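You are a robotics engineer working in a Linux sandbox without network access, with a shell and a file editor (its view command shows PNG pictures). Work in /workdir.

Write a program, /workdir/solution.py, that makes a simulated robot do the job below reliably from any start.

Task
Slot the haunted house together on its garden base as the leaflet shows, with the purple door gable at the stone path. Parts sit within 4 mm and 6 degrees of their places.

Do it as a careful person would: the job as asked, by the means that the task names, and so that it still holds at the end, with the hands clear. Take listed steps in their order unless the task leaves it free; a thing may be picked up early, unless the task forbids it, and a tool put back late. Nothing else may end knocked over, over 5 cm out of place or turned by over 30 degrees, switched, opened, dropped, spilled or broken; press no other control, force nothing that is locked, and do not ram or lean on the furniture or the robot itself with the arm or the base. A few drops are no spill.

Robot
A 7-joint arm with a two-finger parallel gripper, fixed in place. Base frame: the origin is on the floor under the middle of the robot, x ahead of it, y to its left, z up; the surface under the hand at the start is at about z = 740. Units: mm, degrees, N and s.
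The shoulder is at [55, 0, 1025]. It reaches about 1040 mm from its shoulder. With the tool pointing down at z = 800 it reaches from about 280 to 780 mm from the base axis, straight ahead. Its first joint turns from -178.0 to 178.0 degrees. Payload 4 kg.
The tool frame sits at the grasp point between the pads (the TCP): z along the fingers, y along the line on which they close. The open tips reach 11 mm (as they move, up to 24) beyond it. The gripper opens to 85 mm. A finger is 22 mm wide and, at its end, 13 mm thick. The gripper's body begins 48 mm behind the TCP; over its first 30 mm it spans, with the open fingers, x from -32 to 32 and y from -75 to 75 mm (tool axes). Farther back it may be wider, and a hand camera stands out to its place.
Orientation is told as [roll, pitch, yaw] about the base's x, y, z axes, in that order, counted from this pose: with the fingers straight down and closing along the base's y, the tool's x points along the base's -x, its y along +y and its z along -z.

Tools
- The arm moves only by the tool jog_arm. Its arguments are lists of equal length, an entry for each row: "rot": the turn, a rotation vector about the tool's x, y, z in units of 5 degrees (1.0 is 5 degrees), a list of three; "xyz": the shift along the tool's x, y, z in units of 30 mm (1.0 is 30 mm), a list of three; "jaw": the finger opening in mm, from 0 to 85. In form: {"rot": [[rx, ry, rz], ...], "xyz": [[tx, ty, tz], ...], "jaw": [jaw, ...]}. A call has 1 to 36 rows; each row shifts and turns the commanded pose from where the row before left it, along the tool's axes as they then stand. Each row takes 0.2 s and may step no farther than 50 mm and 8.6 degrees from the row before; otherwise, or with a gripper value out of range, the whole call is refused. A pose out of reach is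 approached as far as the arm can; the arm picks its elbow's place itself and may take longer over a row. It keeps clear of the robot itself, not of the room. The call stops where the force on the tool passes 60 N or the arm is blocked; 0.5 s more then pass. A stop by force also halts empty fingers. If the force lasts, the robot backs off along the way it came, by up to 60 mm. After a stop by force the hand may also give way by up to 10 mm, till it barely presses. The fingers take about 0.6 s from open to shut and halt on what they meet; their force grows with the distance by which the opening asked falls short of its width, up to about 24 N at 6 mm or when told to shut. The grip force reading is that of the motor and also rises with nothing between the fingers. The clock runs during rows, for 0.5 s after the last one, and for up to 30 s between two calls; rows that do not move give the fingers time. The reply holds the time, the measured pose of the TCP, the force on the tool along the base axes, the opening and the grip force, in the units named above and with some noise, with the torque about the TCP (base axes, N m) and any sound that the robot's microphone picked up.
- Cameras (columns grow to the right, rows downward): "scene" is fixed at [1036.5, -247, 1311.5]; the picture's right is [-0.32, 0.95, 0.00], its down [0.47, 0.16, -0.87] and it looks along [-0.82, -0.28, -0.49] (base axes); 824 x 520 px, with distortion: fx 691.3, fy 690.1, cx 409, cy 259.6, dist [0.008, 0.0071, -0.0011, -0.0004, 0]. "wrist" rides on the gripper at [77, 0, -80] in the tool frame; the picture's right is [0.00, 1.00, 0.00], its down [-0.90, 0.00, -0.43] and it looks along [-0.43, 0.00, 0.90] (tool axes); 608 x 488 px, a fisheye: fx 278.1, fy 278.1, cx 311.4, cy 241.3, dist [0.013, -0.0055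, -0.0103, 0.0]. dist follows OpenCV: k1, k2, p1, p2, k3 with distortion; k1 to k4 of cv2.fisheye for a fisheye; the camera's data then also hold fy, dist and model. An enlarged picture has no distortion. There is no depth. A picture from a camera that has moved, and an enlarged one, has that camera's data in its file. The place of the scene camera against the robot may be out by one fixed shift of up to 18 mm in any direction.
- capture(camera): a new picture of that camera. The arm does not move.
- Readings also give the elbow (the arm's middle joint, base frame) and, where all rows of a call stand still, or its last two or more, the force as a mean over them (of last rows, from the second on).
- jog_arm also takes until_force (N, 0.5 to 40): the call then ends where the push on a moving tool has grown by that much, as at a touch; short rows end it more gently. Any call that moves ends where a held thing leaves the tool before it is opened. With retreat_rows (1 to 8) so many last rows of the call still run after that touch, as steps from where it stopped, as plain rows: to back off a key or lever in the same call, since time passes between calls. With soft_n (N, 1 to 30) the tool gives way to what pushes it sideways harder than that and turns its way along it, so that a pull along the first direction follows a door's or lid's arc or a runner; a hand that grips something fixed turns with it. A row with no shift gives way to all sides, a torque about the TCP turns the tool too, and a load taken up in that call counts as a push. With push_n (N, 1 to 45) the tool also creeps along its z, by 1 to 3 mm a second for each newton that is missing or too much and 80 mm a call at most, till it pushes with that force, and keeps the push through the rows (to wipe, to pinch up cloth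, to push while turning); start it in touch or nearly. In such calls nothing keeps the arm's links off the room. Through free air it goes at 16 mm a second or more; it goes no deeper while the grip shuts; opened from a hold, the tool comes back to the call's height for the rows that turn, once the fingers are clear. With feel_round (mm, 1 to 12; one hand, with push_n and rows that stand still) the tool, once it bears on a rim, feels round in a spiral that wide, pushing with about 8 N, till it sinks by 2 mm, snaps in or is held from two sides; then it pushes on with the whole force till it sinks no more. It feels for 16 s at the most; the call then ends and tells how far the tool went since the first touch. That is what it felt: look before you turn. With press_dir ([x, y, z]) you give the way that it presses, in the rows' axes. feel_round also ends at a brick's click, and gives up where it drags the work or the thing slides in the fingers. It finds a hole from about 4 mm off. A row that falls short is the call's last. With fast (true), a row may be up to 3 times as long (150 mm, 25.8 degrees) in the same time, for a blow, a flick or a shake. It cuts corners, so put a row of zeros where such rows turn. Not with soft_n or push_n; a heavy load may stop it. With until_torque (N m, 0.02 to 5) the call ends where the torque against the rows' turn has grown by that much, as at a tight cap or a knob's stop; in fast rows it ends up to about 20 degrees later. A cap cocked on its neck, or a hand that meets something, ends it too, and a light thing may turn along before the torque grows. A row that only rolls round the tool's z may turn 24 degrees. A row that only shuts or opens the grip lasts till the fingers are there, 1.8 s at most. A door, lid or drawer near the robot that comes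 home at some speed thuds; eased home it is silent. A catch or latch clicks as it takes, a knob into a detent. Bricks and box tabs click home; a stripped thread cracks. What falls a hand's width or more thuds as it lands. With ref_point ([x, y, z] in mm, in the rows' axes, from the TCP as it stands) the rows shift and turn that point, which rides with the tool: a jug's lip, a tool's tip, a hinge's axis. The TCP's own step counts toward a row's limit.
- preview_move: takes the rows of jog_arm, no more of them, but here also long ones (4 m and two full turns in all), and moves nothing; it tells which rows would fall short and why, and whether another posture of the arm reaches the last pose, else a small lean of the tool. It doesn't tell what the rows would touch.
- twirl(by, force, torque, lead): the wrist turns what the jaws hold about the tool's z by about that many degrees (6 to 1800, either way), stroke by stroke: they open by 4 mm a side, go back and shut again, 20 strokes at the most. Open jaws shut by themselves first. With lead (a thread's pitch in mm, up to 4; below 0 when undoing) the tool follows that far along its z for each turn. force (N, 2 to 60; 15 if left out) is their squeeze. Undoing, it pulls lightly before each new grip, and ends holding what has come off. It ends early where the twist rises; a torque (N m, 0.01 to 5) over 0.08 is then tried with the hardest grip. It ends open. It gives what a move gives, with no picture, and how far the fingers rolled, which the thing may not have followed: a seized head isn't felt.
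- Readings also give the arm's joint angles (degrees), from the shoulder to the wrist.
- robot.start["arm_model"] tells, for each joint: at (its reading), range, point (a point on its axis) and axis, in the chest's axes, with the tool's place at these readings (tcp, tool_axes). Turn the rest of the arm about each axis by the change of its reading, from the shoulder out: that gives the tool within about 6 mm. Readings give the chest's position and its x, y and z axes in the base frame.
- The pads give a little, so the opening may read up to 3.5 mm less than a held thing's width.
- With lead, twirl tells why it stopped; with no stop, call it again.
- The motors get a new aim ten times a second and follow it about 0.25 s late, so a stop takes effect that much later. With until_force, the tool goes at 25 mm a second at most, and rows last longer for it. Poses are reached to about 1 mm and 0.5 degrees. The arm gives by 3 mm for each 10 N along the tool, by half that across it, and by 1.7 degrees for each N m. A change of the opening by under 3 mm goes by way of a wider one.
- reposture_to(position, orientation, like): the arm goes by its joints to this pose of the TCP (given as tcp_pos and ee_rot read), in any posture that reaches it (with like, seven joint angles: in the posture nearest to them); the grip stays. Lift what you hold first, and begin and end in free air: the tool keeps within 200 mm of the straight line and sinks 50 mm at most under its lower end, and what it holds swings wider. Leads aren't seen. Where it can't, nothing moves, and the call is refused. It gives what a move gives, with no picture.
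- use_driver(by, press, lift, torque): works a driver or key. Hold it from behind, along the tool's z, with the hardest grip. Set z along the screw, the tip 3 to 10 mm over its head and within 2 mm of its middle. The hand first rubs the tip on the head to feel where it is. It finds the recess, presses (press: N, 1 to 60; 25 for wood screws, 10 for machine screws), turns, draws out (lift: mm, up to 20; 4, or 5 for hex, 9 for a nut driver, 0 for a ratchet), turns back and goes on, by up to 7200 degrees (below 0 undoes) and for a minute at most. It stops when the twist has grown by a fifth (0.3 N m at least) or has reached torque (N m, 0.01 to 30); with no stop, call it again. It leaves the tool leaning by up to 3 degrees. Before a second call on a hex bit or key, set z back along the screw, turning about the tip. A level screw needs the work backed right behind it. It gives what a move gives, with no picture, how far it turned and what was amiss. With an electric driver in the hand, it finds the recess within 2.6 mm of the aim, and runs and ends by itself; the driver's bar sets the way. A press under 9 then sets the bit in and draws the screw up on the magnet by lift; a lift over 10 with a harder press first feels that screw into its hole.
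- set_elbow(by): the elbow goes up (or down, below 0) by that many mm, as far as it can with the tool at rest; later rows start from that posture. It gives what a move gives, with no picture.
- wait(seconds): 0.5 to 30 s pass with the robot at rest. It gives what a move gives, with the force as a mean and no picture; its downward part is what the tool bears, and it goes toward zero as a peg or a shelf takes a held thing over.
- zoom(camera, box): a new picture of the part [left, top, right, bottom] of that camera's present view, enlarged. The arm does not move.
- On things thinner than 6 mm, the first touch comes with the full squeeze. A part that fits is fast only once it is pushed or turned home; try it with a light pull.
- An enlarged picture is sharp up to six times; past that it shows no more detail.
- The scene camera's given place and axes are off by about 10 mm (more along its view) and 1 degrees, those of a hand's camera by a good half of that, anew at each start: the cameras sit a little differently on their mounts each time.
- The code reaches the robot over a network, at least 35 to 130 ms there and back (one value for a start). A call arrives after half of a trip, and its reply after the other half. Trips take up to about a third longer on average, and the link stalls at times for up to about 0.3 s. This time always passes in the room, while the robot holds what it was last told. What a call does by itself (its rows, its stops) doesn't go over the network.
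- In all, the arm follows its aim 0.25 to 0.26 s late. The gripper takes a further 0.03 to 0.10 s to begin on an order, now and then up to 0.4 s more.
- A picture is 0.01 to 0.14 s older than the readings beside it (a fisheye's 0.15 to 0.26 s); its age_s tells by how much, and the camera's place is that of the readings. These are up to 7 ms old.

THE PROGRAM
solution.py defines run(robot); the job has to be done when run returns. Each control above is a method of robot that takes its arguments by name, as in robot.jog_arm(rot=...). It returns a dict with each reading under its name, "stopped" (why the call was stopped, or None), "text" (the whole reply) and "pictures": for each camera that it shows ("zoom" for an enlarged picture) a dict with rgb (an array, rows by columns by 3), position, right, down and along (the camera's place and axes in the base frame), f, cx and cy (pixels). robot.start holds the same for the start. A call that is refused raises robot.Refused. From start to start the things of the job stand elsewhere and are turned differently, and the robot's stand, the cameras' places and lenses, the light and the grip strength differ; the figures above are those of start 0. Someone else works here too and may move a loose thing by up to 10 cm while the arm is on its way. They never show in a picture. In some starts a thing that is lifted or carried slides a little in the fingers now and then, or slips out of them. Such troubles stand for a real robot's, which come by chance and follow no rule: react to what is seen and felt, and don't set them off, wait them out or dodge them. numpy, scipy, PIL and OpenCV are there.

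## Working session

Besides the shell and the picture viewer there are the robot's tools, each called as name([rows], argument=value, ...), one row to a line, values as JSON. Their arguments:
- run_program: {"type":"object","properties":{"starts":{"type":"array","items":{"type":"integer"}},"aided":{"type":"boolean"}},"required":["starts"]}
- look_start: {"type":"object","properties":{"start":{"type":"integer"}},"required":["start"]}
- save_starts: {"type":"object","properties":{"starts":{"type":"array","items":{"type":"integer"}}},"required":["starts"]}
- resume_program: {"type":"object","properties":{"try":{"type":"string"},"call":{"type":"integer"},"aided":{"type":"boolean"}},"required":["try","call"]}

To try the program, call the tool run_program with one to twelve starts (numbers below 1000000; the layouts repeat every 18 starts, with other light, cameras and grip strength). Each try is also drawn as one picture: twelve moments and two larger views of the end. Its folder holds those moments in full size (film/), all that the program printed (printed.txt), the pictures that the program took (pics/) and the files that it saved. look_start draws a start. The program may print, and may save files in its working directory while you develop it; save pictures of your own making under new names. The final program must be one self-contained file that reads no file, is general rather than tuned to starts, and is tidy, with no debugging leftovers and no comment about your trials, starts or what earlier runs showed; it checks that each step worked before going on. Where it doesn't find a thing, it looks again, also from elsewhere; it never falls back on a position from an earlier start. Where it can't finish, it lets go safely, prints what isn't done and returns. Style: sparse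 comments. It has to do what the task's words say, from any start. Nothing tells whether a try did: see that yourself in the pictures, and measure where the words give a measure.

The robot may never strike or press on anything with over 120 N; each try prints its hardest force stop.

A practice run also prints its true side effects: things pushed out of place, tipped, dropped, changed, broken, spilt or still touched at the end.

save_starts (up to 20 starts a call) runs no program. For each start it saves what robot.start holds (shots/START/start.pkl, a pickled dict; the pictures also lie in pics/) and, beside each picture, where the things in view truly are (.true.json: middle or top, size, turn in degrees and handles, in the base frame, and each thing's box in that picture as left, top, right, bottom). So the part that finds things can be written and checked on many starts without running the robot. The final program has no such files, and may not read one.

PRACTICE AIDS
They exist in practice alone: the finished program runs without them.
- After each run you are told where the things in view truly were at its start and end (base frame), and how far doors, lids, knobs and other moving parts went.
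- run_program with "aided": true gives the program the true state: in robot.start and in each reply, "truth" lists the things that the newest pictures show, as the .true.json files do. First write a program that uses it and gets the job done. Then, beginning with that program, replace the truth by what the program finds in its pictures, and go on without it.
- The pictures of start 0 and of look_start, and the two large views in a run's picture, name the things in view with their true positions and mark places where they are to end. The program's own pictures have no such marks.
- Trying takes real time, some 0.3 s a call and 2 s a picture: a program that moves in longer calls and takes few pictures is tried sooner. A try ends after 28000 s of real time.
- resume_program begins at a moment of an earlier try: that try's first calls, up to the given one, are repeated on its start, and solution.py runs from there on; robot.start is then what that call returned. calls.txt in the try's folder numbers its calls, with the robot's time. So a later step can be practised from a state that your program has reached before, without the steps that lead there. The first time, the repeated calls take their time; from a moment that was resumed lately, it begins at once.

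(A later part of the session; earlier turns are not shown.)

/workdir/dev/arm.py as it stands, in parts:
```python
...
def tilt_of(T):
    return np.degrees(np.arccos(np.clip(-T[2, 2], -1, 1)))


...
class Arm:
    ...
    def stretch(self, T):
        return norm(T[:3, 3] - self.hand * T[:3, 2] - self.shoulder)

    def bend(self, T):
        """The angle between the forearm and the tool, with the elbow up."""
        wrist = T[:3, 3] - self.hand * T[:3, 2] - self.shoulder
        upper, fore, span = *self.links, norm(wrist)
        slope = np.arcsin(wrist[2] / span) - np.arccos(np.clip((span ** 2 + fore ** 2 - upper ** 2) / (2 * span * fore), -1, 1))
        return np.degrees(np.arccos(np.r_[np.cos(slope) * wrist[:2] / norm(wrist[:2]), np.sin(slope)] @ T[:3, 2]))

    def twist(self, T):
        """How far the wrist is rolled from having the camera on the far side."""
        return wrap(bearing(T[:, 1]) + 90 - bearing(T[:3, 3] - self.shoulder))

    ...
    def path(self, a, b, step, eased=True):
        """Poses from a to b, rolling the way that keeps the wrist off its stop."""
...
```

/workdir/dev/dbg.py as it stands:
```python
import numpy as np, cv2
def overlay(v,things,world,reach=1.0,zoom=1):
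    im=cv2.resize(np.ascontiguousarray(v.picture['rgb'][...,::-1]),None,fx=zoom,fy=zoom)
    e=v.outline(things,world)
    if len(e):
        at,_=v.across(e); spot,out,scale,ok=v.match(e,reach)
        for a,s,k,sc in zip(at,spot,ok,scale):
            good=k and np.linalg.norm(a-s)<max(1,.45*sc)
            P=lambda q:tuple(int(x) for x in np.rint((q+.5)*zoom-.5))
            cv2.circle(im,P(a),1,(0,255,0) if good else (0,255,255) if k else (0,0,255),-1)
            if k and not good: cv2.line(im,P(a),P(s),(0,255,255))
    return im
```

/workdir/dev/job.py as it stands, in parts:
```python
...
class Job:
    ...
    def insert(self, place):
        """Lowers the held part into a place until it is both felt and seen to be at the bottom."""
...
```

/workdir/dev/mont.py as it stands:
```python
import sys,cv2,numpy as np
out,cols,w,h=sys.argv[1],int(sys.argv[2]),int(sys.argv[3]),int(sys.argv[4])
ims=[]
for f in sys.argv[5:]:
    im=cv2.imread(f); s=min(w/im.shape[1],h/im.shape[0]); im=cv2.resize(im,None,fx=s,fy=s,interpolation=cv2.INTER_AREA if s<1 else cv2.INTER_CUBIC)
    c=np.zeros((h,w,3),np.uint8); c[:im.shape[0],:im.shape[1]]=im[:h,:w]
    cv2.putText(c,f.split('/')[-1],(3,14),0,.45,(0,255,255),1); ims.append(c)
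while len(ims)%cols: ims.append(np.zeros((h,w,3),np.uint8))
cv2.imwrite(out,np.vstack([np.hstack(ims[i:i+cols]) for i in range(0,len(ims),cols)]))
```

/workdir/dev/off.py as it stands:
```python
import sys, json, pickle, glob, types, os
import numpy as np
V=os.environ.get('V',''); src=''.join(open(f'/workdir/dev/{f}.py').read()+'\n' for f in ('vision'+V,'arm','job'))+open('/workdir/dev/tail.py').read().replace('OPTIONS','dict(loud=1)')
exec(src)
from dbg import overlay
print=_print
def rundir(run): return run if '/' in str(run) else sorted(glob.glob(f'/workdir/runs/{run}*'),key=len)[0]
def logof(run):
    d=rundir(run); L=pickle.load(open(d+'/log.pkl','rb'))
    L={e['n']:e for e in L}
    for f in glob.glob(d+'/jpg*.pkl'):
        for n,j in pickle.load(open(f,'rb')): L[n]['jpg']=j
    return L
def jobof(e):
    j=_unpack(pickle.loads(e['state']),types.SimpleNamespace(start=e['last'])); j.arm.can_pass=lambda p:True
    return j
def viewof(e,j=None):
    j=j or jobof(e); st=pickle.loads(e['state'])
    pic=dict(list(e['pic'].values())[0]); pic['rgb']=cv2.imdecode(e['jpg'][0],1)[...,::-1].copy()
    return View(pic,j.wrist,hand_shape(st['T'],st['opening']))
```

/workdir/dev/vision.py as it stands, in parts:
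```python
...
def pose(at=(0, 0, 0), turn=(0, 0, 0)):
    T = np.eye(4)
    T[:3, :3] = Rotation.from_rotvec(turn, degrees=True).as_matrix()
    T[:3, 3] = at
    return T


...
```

View /workdir/dev/m.png

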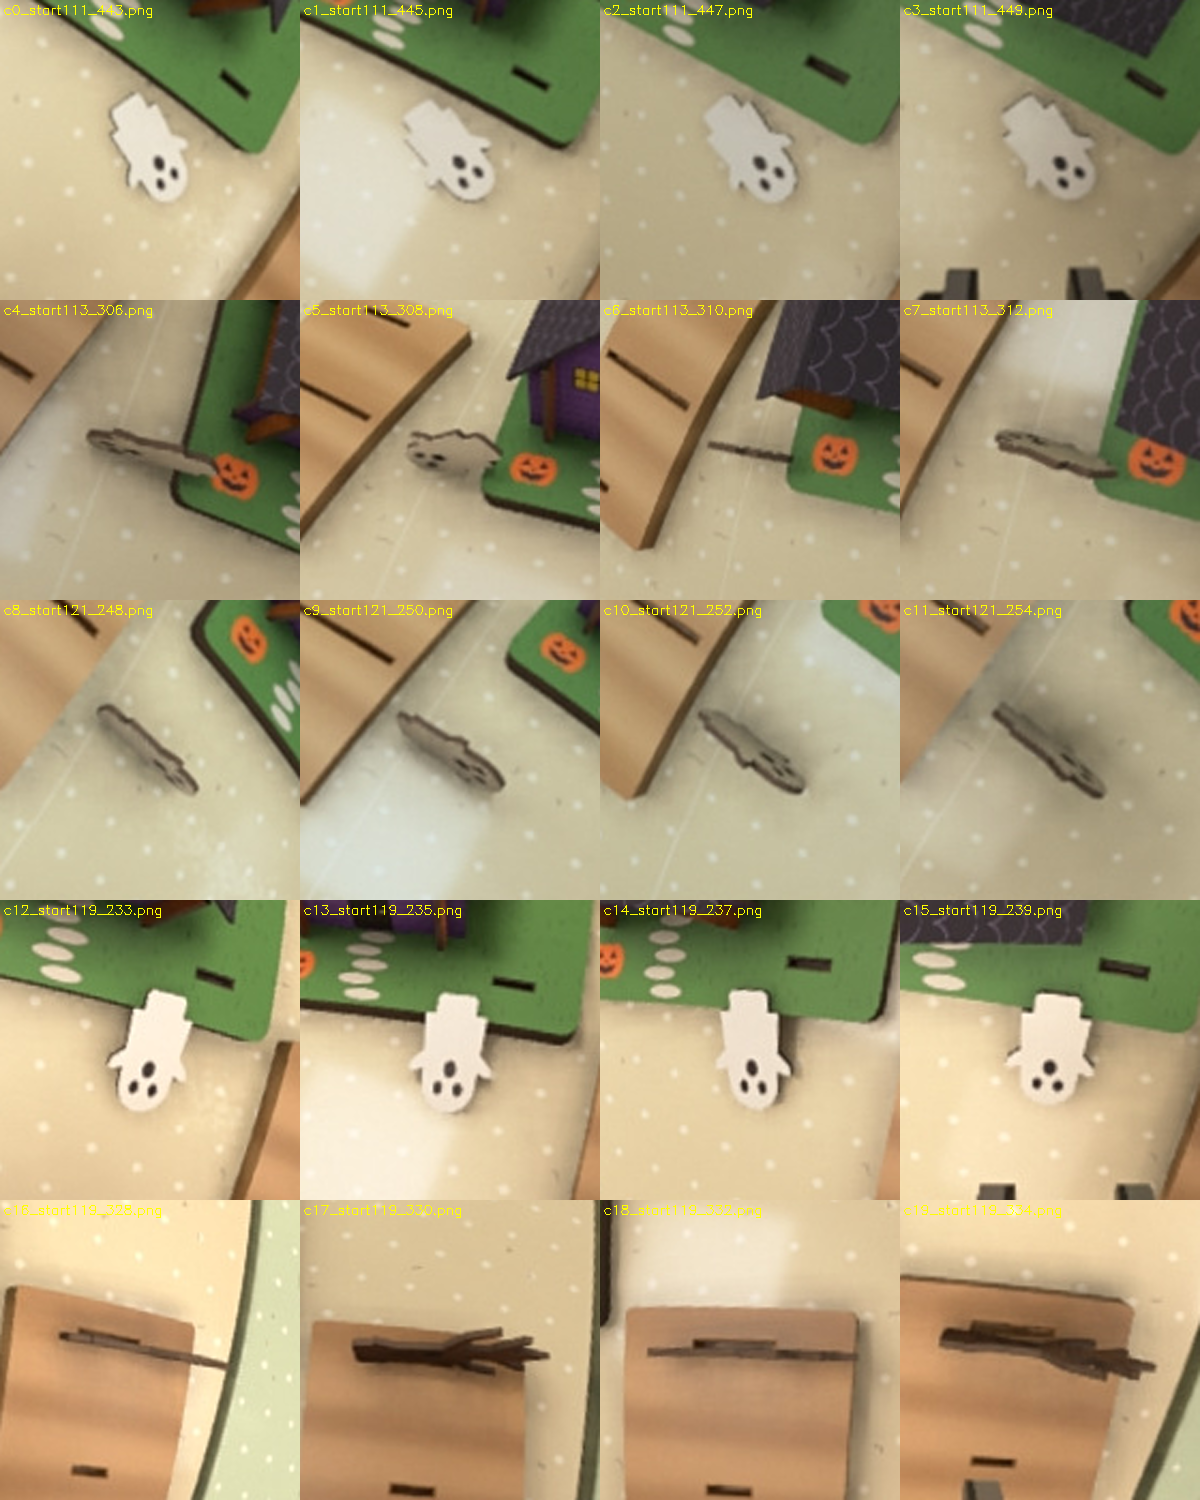

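```bash
cd /workdir; cp dev/vision.py dev/vision_v6.py; (python3 dev/h1.py 019_start109 019_start111 019_start113 019_start114 019_start115 019_start119 019_start121 > /tmp/base.txt 2>&1); cut -c1-220 /tmp/base.txt; for r in 109 114 115; do echo == $r; grep 'DROP\|hunt\|inspect\|Setback\|drag\|touch\|plan .* stage 2\|laid\|pinch\|at grip True' runs/019_start$r/dbg.txt | cut -c1-170; done
```

```text
019_start111 443 ghost away 50 tilt 90 z 742.0 t 14.5 BAD [16.] 0.17+0.22 227 | 0.09+0.18 226 | 0.31+0.17 16 | 0.19+0.17 25 | 0.19+0.16 24 | 0.26+0.16 20 | 0.26+0.16 36 | 0.25+0.16 35
019_start113 306 ghost away 70 tilt 124 z 765.0 t 13.1 BAD [66. 75.] 0.38+0.18 75 | 0.46+0.18 66 | 0.19+0.17 190 | 0.33+0.17 42 | 0.38+0.16 17 | 0.20+0.16 176 | 0.22+0.15 188 | 0.19+0.15 60
019_start119 328 tree away 63 tilt 79 z 777.0 t 7.7 BAD [] 0.22+0.36 2 | 0.19+0.34 29 | 0.25+0.34 9 | 0.18+0.34 16 | 0.21+0.34 12 | 0.19+0.34 19 | 0.25+0.34 35 | 0.17+0.33 9
019_start121 248 ghost away 29 tilt 80 z 761.0 t 6.6 BAD [116.] 0.26+0.19 113 | 0.26+0.19 100 | 0.36+0.19 116 | 0.27+0.19 108 | 0.23+0.18 103 | 0.29+0.18 120 | 0.27+0.18 121 | 0.26+0.18 117
37 41
== 109
[25 59s] DROP window gable 2 0.55 [ 317. -572.  828.]
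[27 62s] Setback: the window gable slipped
[37 74s] hunt window gable 0.78+0.49 0.22+0.45 0.24+0.44 0.28+0.42 0.29+0.41 0.29+0.38 0.24+0.37 0.27+0.37 0.78+0.49 0.08+0.49
[45 94s] inspect window gable 0.76 [ 317.6 -571.6  810.6] [[-0.98, 0.19, -0.0], [-0.0, -0.0, 1.0]]
[81 157s] DROP side 0 0.12 [ 585. -450.  780.]
[168 290s] DROP ghost 0 0.41 [ 584. -375.  851.]
[170 293s] Setback: the ghost slipped
[180 306s] hunt ghost 0.81+0.17 0.43+0.15 0.36+0.14 0.45+0.13 0.30+0.13 0.29+0.13 0.24+0.13 0.24+0.12 0.17+0.17 0.81+0.17
[188 325s] inspect ghost 0.88 [ 584.1 -374.6  777.9] [[0.02, -1.0, -0.0], [0.0, -0.0, 1.0]]
[236 409s] DROP tree 0 0.75 [ 186. -540.  896.]
[238 412s] Setback: the tree slipped
[248 427s] hunt tree 0.75+0.51 0.21+0.38 0.35+0.38 0.32+0.37 0.19+0.37 0.33+0.36 0.26+0.35 0.21+0.35 0.03+0.51 0.11+0.51
[256 448s] inspect tree 0.72 [ 134.4 -575.3  757.6] [[-0.01, -0.02, -1.0], [-0.84, -0.54, 0.02]]
[257 448s] plan tree cost 135 stage 2>2 on rack way 1 13.5 at [ 0. 25.] tilt 1 0 stretch 571 524 twist -66 121
[271 483s]   laid 13.511390979351063 [0.8  0.44 2.98] 14.1
[281 500s] inspect tree 0.73 [ 224.3 -484.8  758.3] [[-0.01, 0.03, -1.0], [0.66, 0.75, 0.02]]
[282 500s] plan tree cost 48 stage 2>0 on base way 2 4 at [  0. 103.] tilt 50 0 stretch 455 587 twist 26 -43
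[289 525s]   pinch 12.0 40.0 [-0.1, -0.1, 5.6]
== 114
[26 57s] DROP window gable 1 0.86 [ 612. -380.  906.]
[28 60s] Setback: the window gable slipped
[38 75s] hunt window gable 0.70+0.46 0.23+0.39 0.20+0.39 0.24+0.36 0.23+0.36 0.21+0.35 0.71+0.35 0.28+0.35 0.07+0.46 0.12+0.46
[46 94s] inspect window gable 0.70 [ 619.7 -370.1  822.6] [[-0.76, 0.65, 0.0], [0.0, -0.0, 1.0]]
[47 94s] plan window gable cost 51 stage 2>0 on base way 0 4 at [ 0. 94.] tilt 8 8 stretch 683 723 twist 83 81
[84 159s] Setback: the arm was stopped in row 8: the held thing left the tool; the commanded pose is now the measured one
[94 174s] hunt door gable 0.66+0.09 0.31+0.06 0.46+0.06 0.17+0.05 0.34+0.05 0.25+0.05 0.16+0.05 0.28+0.05 0.05+0.09 0.66+0.09
[102 200s] inspect door gable 0.73 [ 751.2 -231.9  811. ] [[0.74, -0.67, 0.0], [-0.0, 0.0, 1.0]]
[140 263s] DROP side 0 0.4 [ 699. -177.  817.]
[142 265s] Setback: the side slipped
[152 281s] hunt side 0.90+0.44 0.90+0.41 0.63+0.40 0.63+0.36 0.42+0.29 0.34+0.27 0.11+0.26 0.27+0.26 0.04+0.44 0.03+0.44 0.08+0.44 0.00+0.44 0.21+0.44
[160 304s] inspect side 0.73 [ 669.8 -155.4  757.8] [[0.0, -0.0, -1.0], [-0.76, 0.64, -0.0]]
[161 304s] plan side cost 229 stage 2>2 on base way 1 70 at [-52.  35.] tilt 0 0 stretch 610 612 twist 69 115
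[174 339s]   laid 125.52484017015752 [-1.37  0.92  0.06] 70.3
[184 356s] inspect side 0.75 [ 530.1 -356.   757.4] [[0.0, -0.0, -1.0], [-0.96, 0.28, -0.0]]
[185 356s] plan side cost 55 stage 2>0 on base way 2 4 at [ 0. 86.] tilt 50 0 stretch 346 683 twist -68 -6
[192 377s]   pinch 10.0 43.5 [-2.1, 2.1, 5.5]
[284 536s] DROP ghost 2 0.57 [ 531. -384.  838.]
[286 539s] Setback: the ghost slipped
[296 555s] hunt ghost 0.85+0.30 0.26+0.29 0.20+0.25 0.20+0.25 0.18+0.25 0.22+0.25 0.85+0.25 0.44+0.24 0.19+0.30 0.24+0.30
[304 576s] inspect ghost 0.73 [ 502.7 -358.5  754.1] [[-0.28, 0.25, 0.93], [-0.72, 0.59, -0.37]]
[305 576s] plan ghost cost 145 stage 2>2 on base way 1 29.5 at [ 0. 47.] tilt 22 0 stretch 425 571 twist -1 -26
[315 601s] Setback: the ghost slipped
[325 615s] hunt ghost 0.26+0.28 0.87+0.27 0.18+0.25 0.30+0.25 0.24+0.25 0.34+0.24 0.16+0.24 0.28+0.24 0.13+0.28 0.13+0.28 0.00+0.28 0.00+0.28
[333 633s] inspect ghost 0.69 [ 501.2 -358.5  754.1] [[0.26, -0.23, -0.94], [-0.74, 0.58, -0.35]]
[334 633s] plan ghost cost 141 stage 2>2 on base way 1 29.5 at [ 0. 47.] tilt 20 0 stretch 432 571 twist 0 -26
[348 663s]   laid 11.999983919598662 [-0.48 -1.26  0.16] 29.7
[358 677s] inspect ghost 0.69 [ 504.9 -387.4  757.9] [[0.02, -0.01, -1.0], [-0.42, 0.91, -0.01]]
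[359 677s] plan ghost cost 54 stage 2>0 on base way 2 4 at [ 0. 71.] tilt 50 0 stretch 355 616 twist 63 88
[366 700s]   pinch 9.0 42.4 [0.1, 1.7, 5.1]
[399 761s] DROP tree 1 0.38 [ 497. -471.  935.]
[401 764s] Setback: the tree slipped
[411 778s] hunt tree 0.72+0.54 0.69+0.42 0.25+0.41 0.23+0.40 0.34+0.39 0.27+0.38 0.33+0.38 0.20+0.37 0.11+0.54 0.14+0.54
[419 802s] inspect tree 0.67 [ 454.2 -434.8  758.1] [[0.01, 0.03, -1.0], [-0.76, 0.66, 0.02]]
[420 802s] plan tree cost 121 stage 2>2 on rack way 1 13.5 at [ 0. 25.] tilt 2 0 stretch 611 582 twist 7 -56
[432 832s]   laid 11.999983919598662 [-1.24  1.22  0.78] 14.1
[442 847s] inspect tree 0.77 [ 427.6 -435.6  758.4] [[-0.0, 0.0, -1.0], [0.3, 0.95, -0.0]]
[443 847s] plan tree cost 48 stage 2>0 on base way 2 4 at [  0. 103.] tilt 50 0 stretch 485 700 twist 27 89
[450 871s]   pinch 11.9 42.5 [0.2, 1.0, 6.6]
== 115
[28 62s] DROP window gable 1 0.29 [ 182. -503.  904.]
[30 65s] Setback: the window gable slipped
[40 79s] hunt window gable 0.75+0.34 0.18+0.30 0.17+0.29 0.27+0.29 0.15+0.29 0.22+0.28 0.30+0.28 0.15+0.28 0.12+0.34 0.12+0.34
[48 99s] inspect window gable 0.74 [ 203.9 -491.4  806.8] [[1.0, -0.09, 0.0], [-0.0, -0.0, 1.0]]
[49 99s] plan window gable cost 5 stage 2>0 on base way 0 4 at [ 0. 94.] tilt 0 0 stretch 529 532 twist -22 58
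[106 215s] DROP side 1 0.54 [ 376. -471.  891.]
[108 218s] Setback: the side slipped
[118 230s] hunt side 0.93+0.32 0.70+0.29 0.93+0.25 0.70+0.24 0.93+0.23 0.50+0.22 0.50+0.22 0.24+0.22 0.09+0.32 0.09+0.32 0.07+0.32 0.07+0.32 0.07+0.32
[126 251s] inspect side 0.93 [ 404.7 -442.1  756.2] [[-0.02, -0.23, -0.97], [0.85, 0.51, -0.14]]
[126 251s] drag side 12 53 [25. 25.  0.] [ -1.  -0.   2.   0.   0. -60.]
[129 266s]   touch [0.4 0.  0.5]
[130 270s]   dragged [26.4 26.3 -8.4] [0.4, 0.7, 0.0]
[141 286s] hunt side 0.89+0.28 0.66+0.25 0.89+0.25 0.66+0.24 0.89+0.23 0.09+0.19 0.66+0.18 0.47+0.18 0.08+0.28 0.10+0.28 0.10+0.28 0.08+0.28 0.04+0.28 0.04+0.28 0.04+0.28
[149 314s] inspect side 0.93 [ 411.9 -436.3  755. ] [[0.08, 0.2, 0.98], [0.84, 0.51, -0.18]]
[149 314s] drag side 15 62 [25. 25.  0.] [ -1.  -0.   2.   0.   0. -60.]
[152 327s]   touch [-1.4  0.4  1.6]
[153 331s]   dragged [24.2 25.1 -9.2] [0.2, -0.2, 0.3]
[164 348s] hunt side 0.94+0.29 0.69+0.27 0.94+0.23 0.69+0.22 0.69+0.22 0.94+0.21 0.40+0.19 0.49+0.18 0.10+0.29 0.10+0.29 0.10+0.29 0.10+0.29 0.04+0.29 0.04+0.29 0.04+0.29
[172 372s] inspect side 0.92 [ 415.2 -433.7  754.4] [[0.23, 0.19, 0.96], [0.82, 0.49, -0.29]]
[172 372s] drag side 9 72 [18. 30.  0.] [ -1.  -0.   2.   0.   0. -60.]
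[175 386s]   touch [ 1.  -0.4  1.3]
[176 390s]   dragged [17.2 30.9 -9. ] [0.2, 0.3, -0.7]
[187 406s] hunt side 0.91+0.30 0.68+0.27 0.68+0.24 0.68+0.23 0.92+0.23 0.21+0.19 0.28+0.19 0.19+0.19 0.10+0.30 0.10+0.30 0.10+0.30 0.10+0.30 0.04+0.30 0.04+0.30 0.04+0.30
[195 439s] inspect side 0.79 [ 416.1 -432.4  754.3] [[0.22, 0.19, 0.96], [0.82, 0.5, -0.29]]
[195 439s] drag side 9 92 [25. 25.  0.] [ -1.  -0.   2.   0.   0. -60.]
[198 453s]   touch [-0.   0.5  1. ]
[199 457s]   dragged [ 25.6  25.3 -10.7] [0.8, 1.1, 0.1]
[210 474s] hunt side 0.91+0.29 0.67+0.26 0.67+0.23 0.91+0.23 0.67+0.21 0.91+0.20 0.30+0.20 0.18+0.19 0.12+0.29 0.12+0.29 0.12+0.29 0.12+0.29 0.05+0.29 0.05+0.29 0.05+0.29
[218 505s] inspect side 0.82 [ 416.3 -432.4  754.2] [[0.22, 0.18, 0.96], [0.82, 0.5, -0.29]]
[218 505s] DROP gave up side
[218 505s] Setback: debug cap
[231 534s] DROP ghost 2 0.56 [ 370. -566.  827.]
[233 537s] Setback: the ghost slipped
[243 555s] hunt ghost 0.84+0.25 0.25+0.24 0.25+0.23 0.21+0.23 0.37+0.23 0.34+0.23 0.40+0.22 0.23+0.22 0.11+0.25 0.19+0.25
[251 575s] inspect ghost 0.73 [ 362.  -605.   754.8] [[-0.04, -0.38, 0.92], [-0.11, -0.92, -0.38]]
[251 575s] drag ghost 15 22 [ -9. -34.   0.] [ -2.  -1.   2.   0.   0. -60.]
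[254 587s]   touch [-1.3 -0.1  2.3]
[255 591s]   dragged [-10.9 -32.6  -8.5] [0.0, 0.3, 1.6]
[266 608s] hunt ghost 0.22+0.29 0.18+0.22 0.77+0.22 0.24+0.22 0.23+0.22 0.22+0.22 0.14+0.22 0.24+0.21 0.10+0.29 0.10+0.29 0.00+0.29 0.00+0.29
[274 626s] inspect ghost 0.81 [ 360.3 -609.4  753.6] [[-0.04, -0.34, 0.94], [-0.11, -0.93, -0.34]]
[274 626s] drag ghost 15 23 [-18. -30.   0.] [  1.  -1.   2.   0.   0. -60.]
[277 639s]   touch [ 1.1 -0.2  3.2]
[278 643s]   dragged [-16.4 -31.2  -7.1] [0.5, 1.0, 0.7]
[289 660s] hunt ghost 0.26+0.29 0.30+0.22 0.16+0.21 0.34+0.21 0.79+0.21 0.24+0.21 0.21+0.20 0.18+0.20 0.11+0.29 0.11+0.29 0.00+0.29 0.00+0.29
[297 678s] inspect ghost 0.82 [ 359.5 -612.6  752.6] [[-0.03, -0.32, 0.95], [-0.11, -0.94, -0.32]]
[297 678s] drag ghost 16 29 [ -9. -34.   0.] [ -2.  -0.   2.   0.   0. -60.]
[300 691s]   touch [0.5 0.6 3.7]
[301 695s]   dragged [ -8.3 -31.9  -7.8] [0.7, 1.7, 2.2]
[312 712s] hunt ghost 0.24+0.28 0.24+0.22 0.17+0.21 0.78+0.21 0.22+0.21 0.19+0.21 0.25+0.21 0.21+0.21 0.10+0.28 0.10+0.28 0.13+0.28 0.13+0.28
[320 738s] inspect ghost 0.81 [ 359.5 -612.6  752.5] [[0.03, 0.32, -0.95], [-0.12, -0.94, -0.32]]
[320 738s] drag ghost 16 27 [ -9. -34.   0.] [ -2.  -0.   2.   0.   0. -60.]
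[323 751s]   touch [0.  0.9 3.8]
[324 755s]   dragged [ -8.9 -31.4  -7.5] [-0.4, 0.7, 0.2]
[335 772s] hunt ghost 0.23+0.26 0.20+0.21 0.28+0.21 0.78+0.21 0.24+0.20 0.22+0.20 0.14+0.20 0.22+0.19 0.08+0.26 0.08+0.26 0.11+0.26 0.11+0.26
[343 798s] inspect ghost 0.79 [ 359.4 -613.9  752.3] [[-0.03, -0.31, 0.95], [-0.12, -0.94, -0.31]]
[343 798s] DROP gave up ghost
[343 798s] Setback: debug cap
[355 821s] DROP tree 0 0.29 [ 119. -453.  821.]
[357 824s] Setback: the tree slipped
[367 841s] hunt tree 0.68+0.41 0.46+0.33 0.66+0.32 0.48+0.32 0.36+0.31 0.38+0.31 0.25+0.31 0.36+0.31 0.23+0.41 0.20+0.41
[375 865s] inspect tree 0.73 [ 111.1 -411.9  786.4] [[0.07, -0.61, 0.79], [-0.07, 0.79, 0.61]]
[376 865s] plan tree cost 168 stage 2>2 on rack way 1 13.5 at [ 0. 25.] tilt 38 0 stretch 630 501 twist -1 91
[388 894s]   laid 15.001962242975083 [ 0.43 -0.51  3.5 ] 14.2
[398 910s] inspect tree 0.75 [  87.7 -495.6  757.8] [[0.01, -0.01, 1.0], [-0.99, -0.1, 0.01]]
[399 910s] plan tree cost 68 stage 2>0 on base way 2 4 at [  0. 108.] tilt 50 0 stretch 594 609 twist 9 51
[406 930s]   pinch 7.3 36.0 [0.5, 1.3, 2.2]
```

```bash
cd /workdir; awk -F'[][ ]' '$2>=67 && $2<=215' runs/019_start111/dbg.txt | cut -c1-200; awk -F'[][ ]' '$2>=25 && $2<=72' runs/019_start109/dbg.txt | cut -c1-160
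```

```text
[67 130s] inspect window gable 0.79 [ 308.7 -547.4  757.6] [[0.0, -0.0, 1.0], [-0.88, -0.47, -0.0]]
[67 130s]      truth: est-true [-0.6 -0.1 -0.3] tilt est/true 90.1 90 
[68 130s]     preview every row is in reach
[68 130s] plan window gable cost 94 stage 2>1 on rack way 2 4 at [  0. 138.] tilt 50 0 stretch 696 560 twist 10 79
[71 145s]   at grip False [-1.75 -0.1   1.13  0.1   0.01 -0.32] [-0.5, 0.0, -0.4]
[73 147s]   pinch 9.5 33.1 [-0.4, 0.3, 1.6]
[73 147s]      truth: est-true [-0.8 -3.1  6.4] tilt est/true 90.1 87 <<<<<
[75 151s]   grip 3.9 28.8 [0.1, 0.3, -0.1]
[76 151s]   hold 0.91 [0.59 0.91 0.91 0.91 0.84] [-0.17 -0.07 -3.57 -1.07 -0.07  0.27]
[76 151s]      truth: est-true [-0.6  0.4 -3.6] tilt est/true 51.1 52 <<<<<
[78 153s]   hold 0.89 [0.79 0.84 0.89 0.89] [-0.02  0.03  0.11 -0.07  0.03 -0.13]
[78 153s]      truth: est-true [-0.3  0.4 -3.8] tilt est/true 51.1 51 <<<<<
[79 156s]     !! stopped in row 8: the held thing left the tool; the commanded pose is now the measured one
[79 156s] Setback: the arm was stopped in row 8: the held thing left the tool; the commanded pose is now the measured one
[89 170s] hunt window gable 0.90+0.58 0.89+0.50 0.17+0.46 0.19+0.45 0.17+0.45 0.18+0.44 0.18+0.44 0.16+0.43 0.07+0.58 0.07+0.58 0.08+0.58 0.08+0.58
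[97 193s] inspect window gable 0.89 [ 285.2 -561.2  757.4] [[0.0, -0.0, 1.0], [-0.89, -0.46, 0.0]]
[97 193s]      truth: est-true [-1.  -0.3 -0. ] tilt est/true 90.0 90 
[98 193s]     preview every row is in reach
[98 193s] plan window gable cost 113 stage 2>1 on rack way 2 4 at [  0. 138.] tilt 50 0 stretch 709 560 twist 12 79
[104 212s]   at grip False [ 0.43  0.51  2.43 -0.1  -0.27  0.14] [0.0, 0.1, -1.0]
[106 214s]   pinch 12.3 32.9 [-0.3, -1.1, 2.6]
[106 214s]      truth: est-true [-0.2 -3.3  2.7] tilt est/true 90.0 88 <<<<<
[108 217s]   grip 4.1 29.1 [-0.1, -0.5, -0.1]
[109 217s]   hold 0.92 [0.9  0.88 0.88 0.92 0.6 ] [ 0.14  0.07  0.46 -0.58  0.1   0.03]
[109 217s]      truth: est-true [-0.5 -0.1 -3.4] tilt est/true 50.4 51 <<<<<
[111 220s]   hold 0.80 [0.78 0.78 0.78 0.8  0.61] [ 0.25  0.26  1.27  0.17 -0.11 -0.08]
[111 220s]      truth: est-true [-0.3  0.  -1.5] tilt est/true 50.2 50 
[112 224s] Setback: the arm was at the limit of its reach
[126 254s] hunt window gable 0.90+0.56 0.17+0.46 0.19+0.44 0.14+0.43 0.19+0.42 0.18+0.42 0.18+0.41 0.35+0.40 0.05+0.56 0.05+0.56 0.04+0.56 0.04+0.56
[134 274s] inspect window gable 0.88 [ 294.7 -555.7  757. ] [[-0.0, 0.0, -1.0], [-0.89, -0.46, 0.0]]
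[134 274s]      truth: est-true [ 0.5  0.6 -0.2] tilt est/true 89.9 90 
[135 274s]     preview every row is in reach
[135 274s] plan window gable cost 104 stage 2>1 on rack way 2 4 at [  0. 138.] tilt 50 0 stretch 703 560 twist 11 79
[141 292s]   at grip False [-0.23 -2.04  1.04  0.3   0.16  0.19] [0.1, 0.8, -0.4]
[143 294s]   pinch 9.2 33.1 [0.4, 0.2, 2.2]
[143 294s]      truth: est-true [0.1 4.6 7.8] tilt est/true 89.9 87 <<<<<
[145 298s]   grip 3.9 29.5 [1.2, -0.1, -0.5]
[146 298s]   hold 0.85 [0.73 0.78 0.78 0.85 0.2 ] [ 0.46 -0.4  -2.15 -1.02 -0.76  0.26]
[146 298s]      truth: est-true [ 0.5  0.5 -1.5] tilt est/true 51.3 52 
[148 300s]   hold 0.81 [0.81 0.78 0.8  0.81 0.78] [-0.13  0.24 -0.26  0.01 -0.12 -0.21]
[148 300s]      truth: est-true [ 0.8 -0.4 -1.5] tilt est/true 51.3 52 
[149 305s] Setback: the arm was at the limit of its reach
[163 337s] hunt window gable 0.89+0.58 0.19+0.47 0.16+0.45 0.57+0.45 0.17+0.44 0.16+0.43 0.15+0.43 0.16+0.43 0.07+0.58 0.07+0.58 0.07+0.58 0.07+0.58
[171 357s] inspect window gable 0.88 [ 315.1 -545.2  757.2] [[-0.0, 0.0, -1.0], [-0.9, -0.45, 0.0]]
[171 357s]      truth: est-true [-0.2  0.5 -0.4] tilt est/true 89.9 90 
[172 357s]     preview every row is in reach
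[172 357s] plan window gable cost 94 stage 2>1 on rack way 2 4 at [  0. 138.] tilt 50 0 stretch 687 560 twist 8 79
[178 374s]   at grip False [ 0.63  0.74  1.82  0.1   0.03 -0.26] [0.1, 0.3, 1.2]
[180 376s]   pinch 11.2 32.6 [-1.4, -0.7, 2.4]
[180 376s]      truth: est-true [0.6 2.5 3.7] tilt est/true 89.9 88 <<<<<
[182 380s]   grip 4.3 29.0 [0.0, 0.5, -0.9]
[183 380s]   hold 0.88 [0.85 0.85 0.86 0.88 0.6 ] [ 0.21 -0.1   0.9  -0.87  0.    0.12]
[183 380s]      truth: est-true [-0.2 -0.4 -0.6] tilt est/true 50.9 51 
[185 382s]   hold 0.81 [0.77 0.79 0.78 0.81 0.81] [ 0.21  0.09 -1.21  0.17  0.1  -0.1 ]
[185 382s]      truth: est-true [ 0.1 -0.4 -1.3] tilt est/true 50.7 51 
[187 389s]   relocate rack 0.84 [ 0.98  0.09  0.    0.    0.   -0.11]
[189 395s]   relocate rack 0.86 [-0.15 -0.02  0.    0.    0.   -0.03]
[190 395s]   hold 0.85 [0.76 0.83 0.83 0.85 0.85] [-0.04  0.1   0.94  0.56 -0.02 -0.09]
[190 395s]      truth: est-true [ 0.4 -0.3 -1.6] tilt est/true 1.0 1 
[192 399s]   entry [-0.37 -0.03 13.29] [0.56 0.05 0.08]
[193 402s]   down True [-0.27 -0.32 -0.61] [0.4, -0.2, 0.6]
[194 402s]   relocate rack 0.86 [ 0.06 -0.16  0.    0.    0.    0.06]
[195 402s]   hold 0.93 [0.93 0.91 0.89 0.91 0.92] [-0.36 -0.37  0.93  0.15 -0.15  0.06]
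[195 402s]      truth: est-true [ 0.7 -0.1  0.6] tilt est/true 0.7 1 
[195 402s]   seated True [-0.24 -0.17  0.32]
[199 408s]   relocate rack 0.83 [-0.44 -0.13  0.    0.    0.    0.09]
[200 408s]   check 0.87 [-0.13 -0.08  0.18  0.07 -0.02  0.07]
[201 408s]     preview every row is in reach
[201 408s] plan window gable cost 17 stage 1>0 on base way 0 4 at [ 0. 94.] tilt 8 8 stretch 540 701 twist 79 64
[203 411s]   relocate rack 0.85 [0.16 0.14 0.   0.   0.   0.03]
[205 413s]   relocate rack 0.84 [-0.25 -0.09  0.    0.    0.   -0.04]
[206 417s]   at grip False [-0.66 -0.22  0.74 -0.37 -0.2  -0.22] [0.3, 0.1, -0.6]
[207 418s]   grip 3.9 28.8 [0.1, 0.3, -0.7]
[208 418s]   hold 0.89 [0.89] [-0.13 -0.05 -0.02 -0.04 -0.19 -0.  ]
[208 418s]      truth: est-true [ 0.5 -0.3  0.2] tilt est/true 0.4 0 
[210 420s]   hold 0.93 [0.79 0.79 0.86 0.89 0.93 0.93 0.57 0.51 0.31 0.25 0.21 0.17 0.17 0.15 0.15 0.16] [ 0.4  -0.11 -0.85  0.07  0.    0.03]
[210 420s]      truth: est-true [ 0.6 -0.1 -0.5] tilt est/true 0.5 0 
[212 426s]   relocate base 0.94 [-1.65 -0.07  0.    0.    0.    0.  ]
[214 432s]   relocate base 0.91 [-0.26 -0.34  0.    0.    0.   -0.01]
[215 432s]   hold 0.93 [0.9  0.93 0.93 0.93 0.93 0.93 0.93 0.53 0.3  0.24 0.21 0.17 0.16 0.09 0.08 0.07] [-0.07  0.04  0.11  0.03  0.03  0.02]
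[215 432s]      truth: est-true [-0.1 -0.7 -1.3] tilt est/true 0.3 0 
[25 59s] DROP window gable 2 0.55 [ 317. -572.  828.]
[27 62s] Setback: the window gable slipped
[37 74s] hunt window gable 0.78+0.49 0.22+0.45 0.24+0.44 0.28+0.42 0.29+0.41 0.29+0.38 0.24+0.37 0.27+0.37 0.78+0.49 0.08+0.49
[45 94s] inspect window gable 0.76 [ 317.6 -571.6  810.6] [[-0.98, 0.19, -0.0], [-0.0, -0.0, 1.0]]
[45 94s]      truth: est-true [ 0.3  0.9 -0.1] tilt est/true 0.1 0 
[45 94s] plan door gable cost 20 stage 1>0 on base way 0 4 at [ 0. 94.] tilt 16 16 stretch 698 623 twist 46 -40
[47 99s]   relocate rack 0.83 [0.28 0.36 0.   0.   0.   0.06]
[49 101s]   relocate rack 0.89 [ 0.04 -0.26  0.    0.    0.   -0.  ]
[52 106s]   at grip False [-0.2  -0.24 -0.46  0.07 -0.   -0.24] [1.2, 0.2, 0.4]
[53 108s]   grip 3.8 35.9 [-0.8, -0.9, 0.0]
[54 108s]   hold 0.93 [0.93] [-0.07  0.34  0.01 -0.11 -0.13 -0.04]
[54 108s]      truth: est-true [0.2 0.7 0.6] tilt est/true 0.1 0 
[56 110s]   hold 0.93 [0.92 0.93 0.93 0.93 0.92 0.85 0.76 0.38 0.4  0.17 0.14 0.1  0.04 0.02 0.01] [-0.17  0.18 -0.46  0.   -0.13 -0.06]
[56 110s]      truth: est-true [ 0.2 -0.1 -0.1] tilt est/true 0.3 0 
[58 117s]   relocate base 0.93 [0.32 0.38 0.   0.   0.   0.06]
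[60 123s]   relocate base 0.93 [-0.47  0.23  0.    0.    0.    0.02]
[61 123s]   hold 0.93 [0.91 0.92 0.93 0.93 0.93 0.93 0.73 0.57 0.55 0.31 0.1  0.12 0.04 0.02 0.03] [ 0.06  0.05 -0.04  0.    0.03  0.02]
[61 123s]      truth: est-true [ 0.1  0.1 -0.5] tilt est/true 0.1 0 
[63 128s]   entry [-0.43  0.   15.3 ] [-0.01 -0.12  0.09]
[64 131s]   down True [-0.49 -0.35 -0.5 ] [-0.1, 0.0, -0.3]
[65 131s]   relocate base 0.94 [ 0.02 -0.4   0.    0.    0.    0.06]
[66 131s]   hold 0.93 [0.92 0.92 0.93 0.93 0.93 0.92 0.83 0.57 0.36 0.23 0.2  0.13 0.11 0.1  0.08] [ 0.44 -0.3   0.28 -0.   -0.13  0.04]
[66 131s]      truth: est-true [0.3 0.5 0.3] tilt est/true 0.4 0 
[66 131s]   seated True [ 0.15 -0.22 -0.21]
[70 139s]   relocate base 0.93 [ 0.01 -0.25  0.    0.    0.   -0.05]
[71 139s]   check 0.94 [ 0.03  0.   -0.18 -0.03 -0.12  0.09]
[71 139s] plan side cost 5 stage 1>0 on base way 0 4 at [ 0. 66.] tilt 0 0 stretch 502 626 twist 57 50
[71 139s] plan side cost 5 stage 1>0 on base way 0 4 at [ 0. 66.] tilt 0 0 stretch 698 626 twist 42 50
```

```bash
cd /workdir; python3 - <<'E'
import sys; sys.path.insert(0,'/workdir/dev')
from off import *
L=logof('019_start111')
for n in (112,149):
    e=L[n]; j=jobof(e); print(e['text'][:700]); 
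    T=j.arm.aim; out=[]
    for r,x in zip(e['kw']['rot'],e['kw']['xyz']):
        T=T@pose(np.array(x)*30,np.array(r)*5); out.append((round(j.arm.stretch(T)),round(j.arm.bend(T)),round(j.arm.twist(T)),round(tilt_of(T)),round(T[2,3])))
    print(out); print(L[n-2]['last']['joint angles'])
print(j.arm.links, j.arm.hand)
E
```

```text
t: 224.0
tcp_pos: [221.8, -547.7, 1038.8]
ee_rot: [-38.9, 0.1, 131.0]
contact_force: [0.2, -0.6, 0.2]
ft_torque: [0.01, 0.01, 0.01]
opening: 4.1
gripper_force: 29.2
joint angles: [-94.9, 62.9, -39.9, 21.4, -1.6, 117.7, 19.6]
elbow: [22.0, -370.5, 1218.0]
out of reach, approached as far as the arm can: row 14 (row 14: joint 6 at its end (1 is at the shoulder); short by 6.0 mm and 5.0 degrees)
joints allow a turn about the tool's z of: [200.0, -160.0]
chest position: [0.0, -0.1, 1024.8]
chest axes: [[1.0, 0.0, 0.0], [0.0, 1.0, 0.0], [0.0, 0.0, 1.0]]
[(695, 99, 10, 50, 869), (696, 101, 10, 50, 892), (700, 103, 10, 50, 924), (705, 106, 10, 50, 955), (711, 110, 10, 50, 986), (719, 113, 10, 50, 1017), (722, 115, 10, 50, 1037), (722, 115, 10, 50, 1039), (722, 116, 11, 49, 1039), (722, 117, 13, 47, 1039), (722, 118, 17, 44, 1039), (722, 120, 21, 42, 1039), (722, 120, 25, 39, 1039), (722, 121, 29, 36, 1039), (722, 121, 33, 33, 1039), (722, 121, 37, 30, 1039), (722, 121, 41, 27, 1039), (722, 120, 45, 24, 1039), (721, 119, 49, 22, 1039), (712, 114, 52, 19, 1039), (701, 110, 56, 16, 1039), (689, 105, 60, 13, 1039), (676, 101, 64, 10, 1039), (662, 96, 68, 7, 1039), (647, 91, 72, 4, 1039), (631, 86, 76, 2, 1039), (620, 83, 79, 0, 1039), (619, 83, 79, 0, 1039), (619, 83, 79, 0, 1039)]
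[-92.6, 70.8, -1.0, 38.0, -41.2, 98.6, 33.3]
t: 305.0
tcp_pos: [223.4, -542.6, 1042.3]
ee_rot: [-35.8, 0.6, 134.5]
contact_force: [0.6, -1.0, -0.3]
ft_torque: [-0.03, -0.02, 0.04]
opening: 3.9
gripper_force: 28.9
joint angles: [-93.8, 61.4, -40.8, 22.4, 2.0, 117.7, 22.2]
elbow: [29.1, -366.1, 1230.1]
out of reach, approached as far as the arm can: row 15 (row 15: joint 6 at its end (1 is at the shoulder); short by 6.0 mm and 5.0 degrees)
joints allow a turn about the tool's z of: [200.0, -160.0]
chest position: [0.0, -0.1, 1024.8]
chest axes: [[1.0, 0.0, 0.0], [0.0, 1.0, 0.0], [0.0, 0.0, 1.0]]
[(690, 98, 9, 50, 871), (692, 99, 9, 50, 895), (695, 102, 9, 50, 926), (701, 105, 9, 50, 958), (707, 108, 9, 50, 989), (715, 112, 9, 50, 1020), (721, 115, 9, 50, 1040), (721, 115, 9, 50, 1042), (722, 116, 10, 49, 1042), (722, 117, 12, 47, 1042), (722, 118, 16, 44, 1042), (722, 119, 20, 41, 1042), (722, 120, 24, 39, 1042), (722, 121, 28, 36, 1042), (722, 121, 32, 33, 1042), (722, 121, 36, 30, 1042), (722, 121, 40, 27, 1042), (722, 120, 44, 24, 1042), (718, 118, 48, 21, 1042), (709, 113, 52, 18, 1042), (699, 109, 56, 15, 1042), (687, 104, 60, 13, 1042), (674, 100, 64, 10, 1042), (660, 95, 68, 7, 1042), (645, 90, 72, 4, 1042), (629, 85, 76, 1, 1042), (619, 82, 79, 1, 1042), (618, 82, 79, 1, 1042), (618, 82, 79, 1, 1042)]
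[-100.8, 73.0, -33.5, 39.8, -14.1, 91.4, 23.0]
[420.79129031 314.43277501] 309.50008077543373
```

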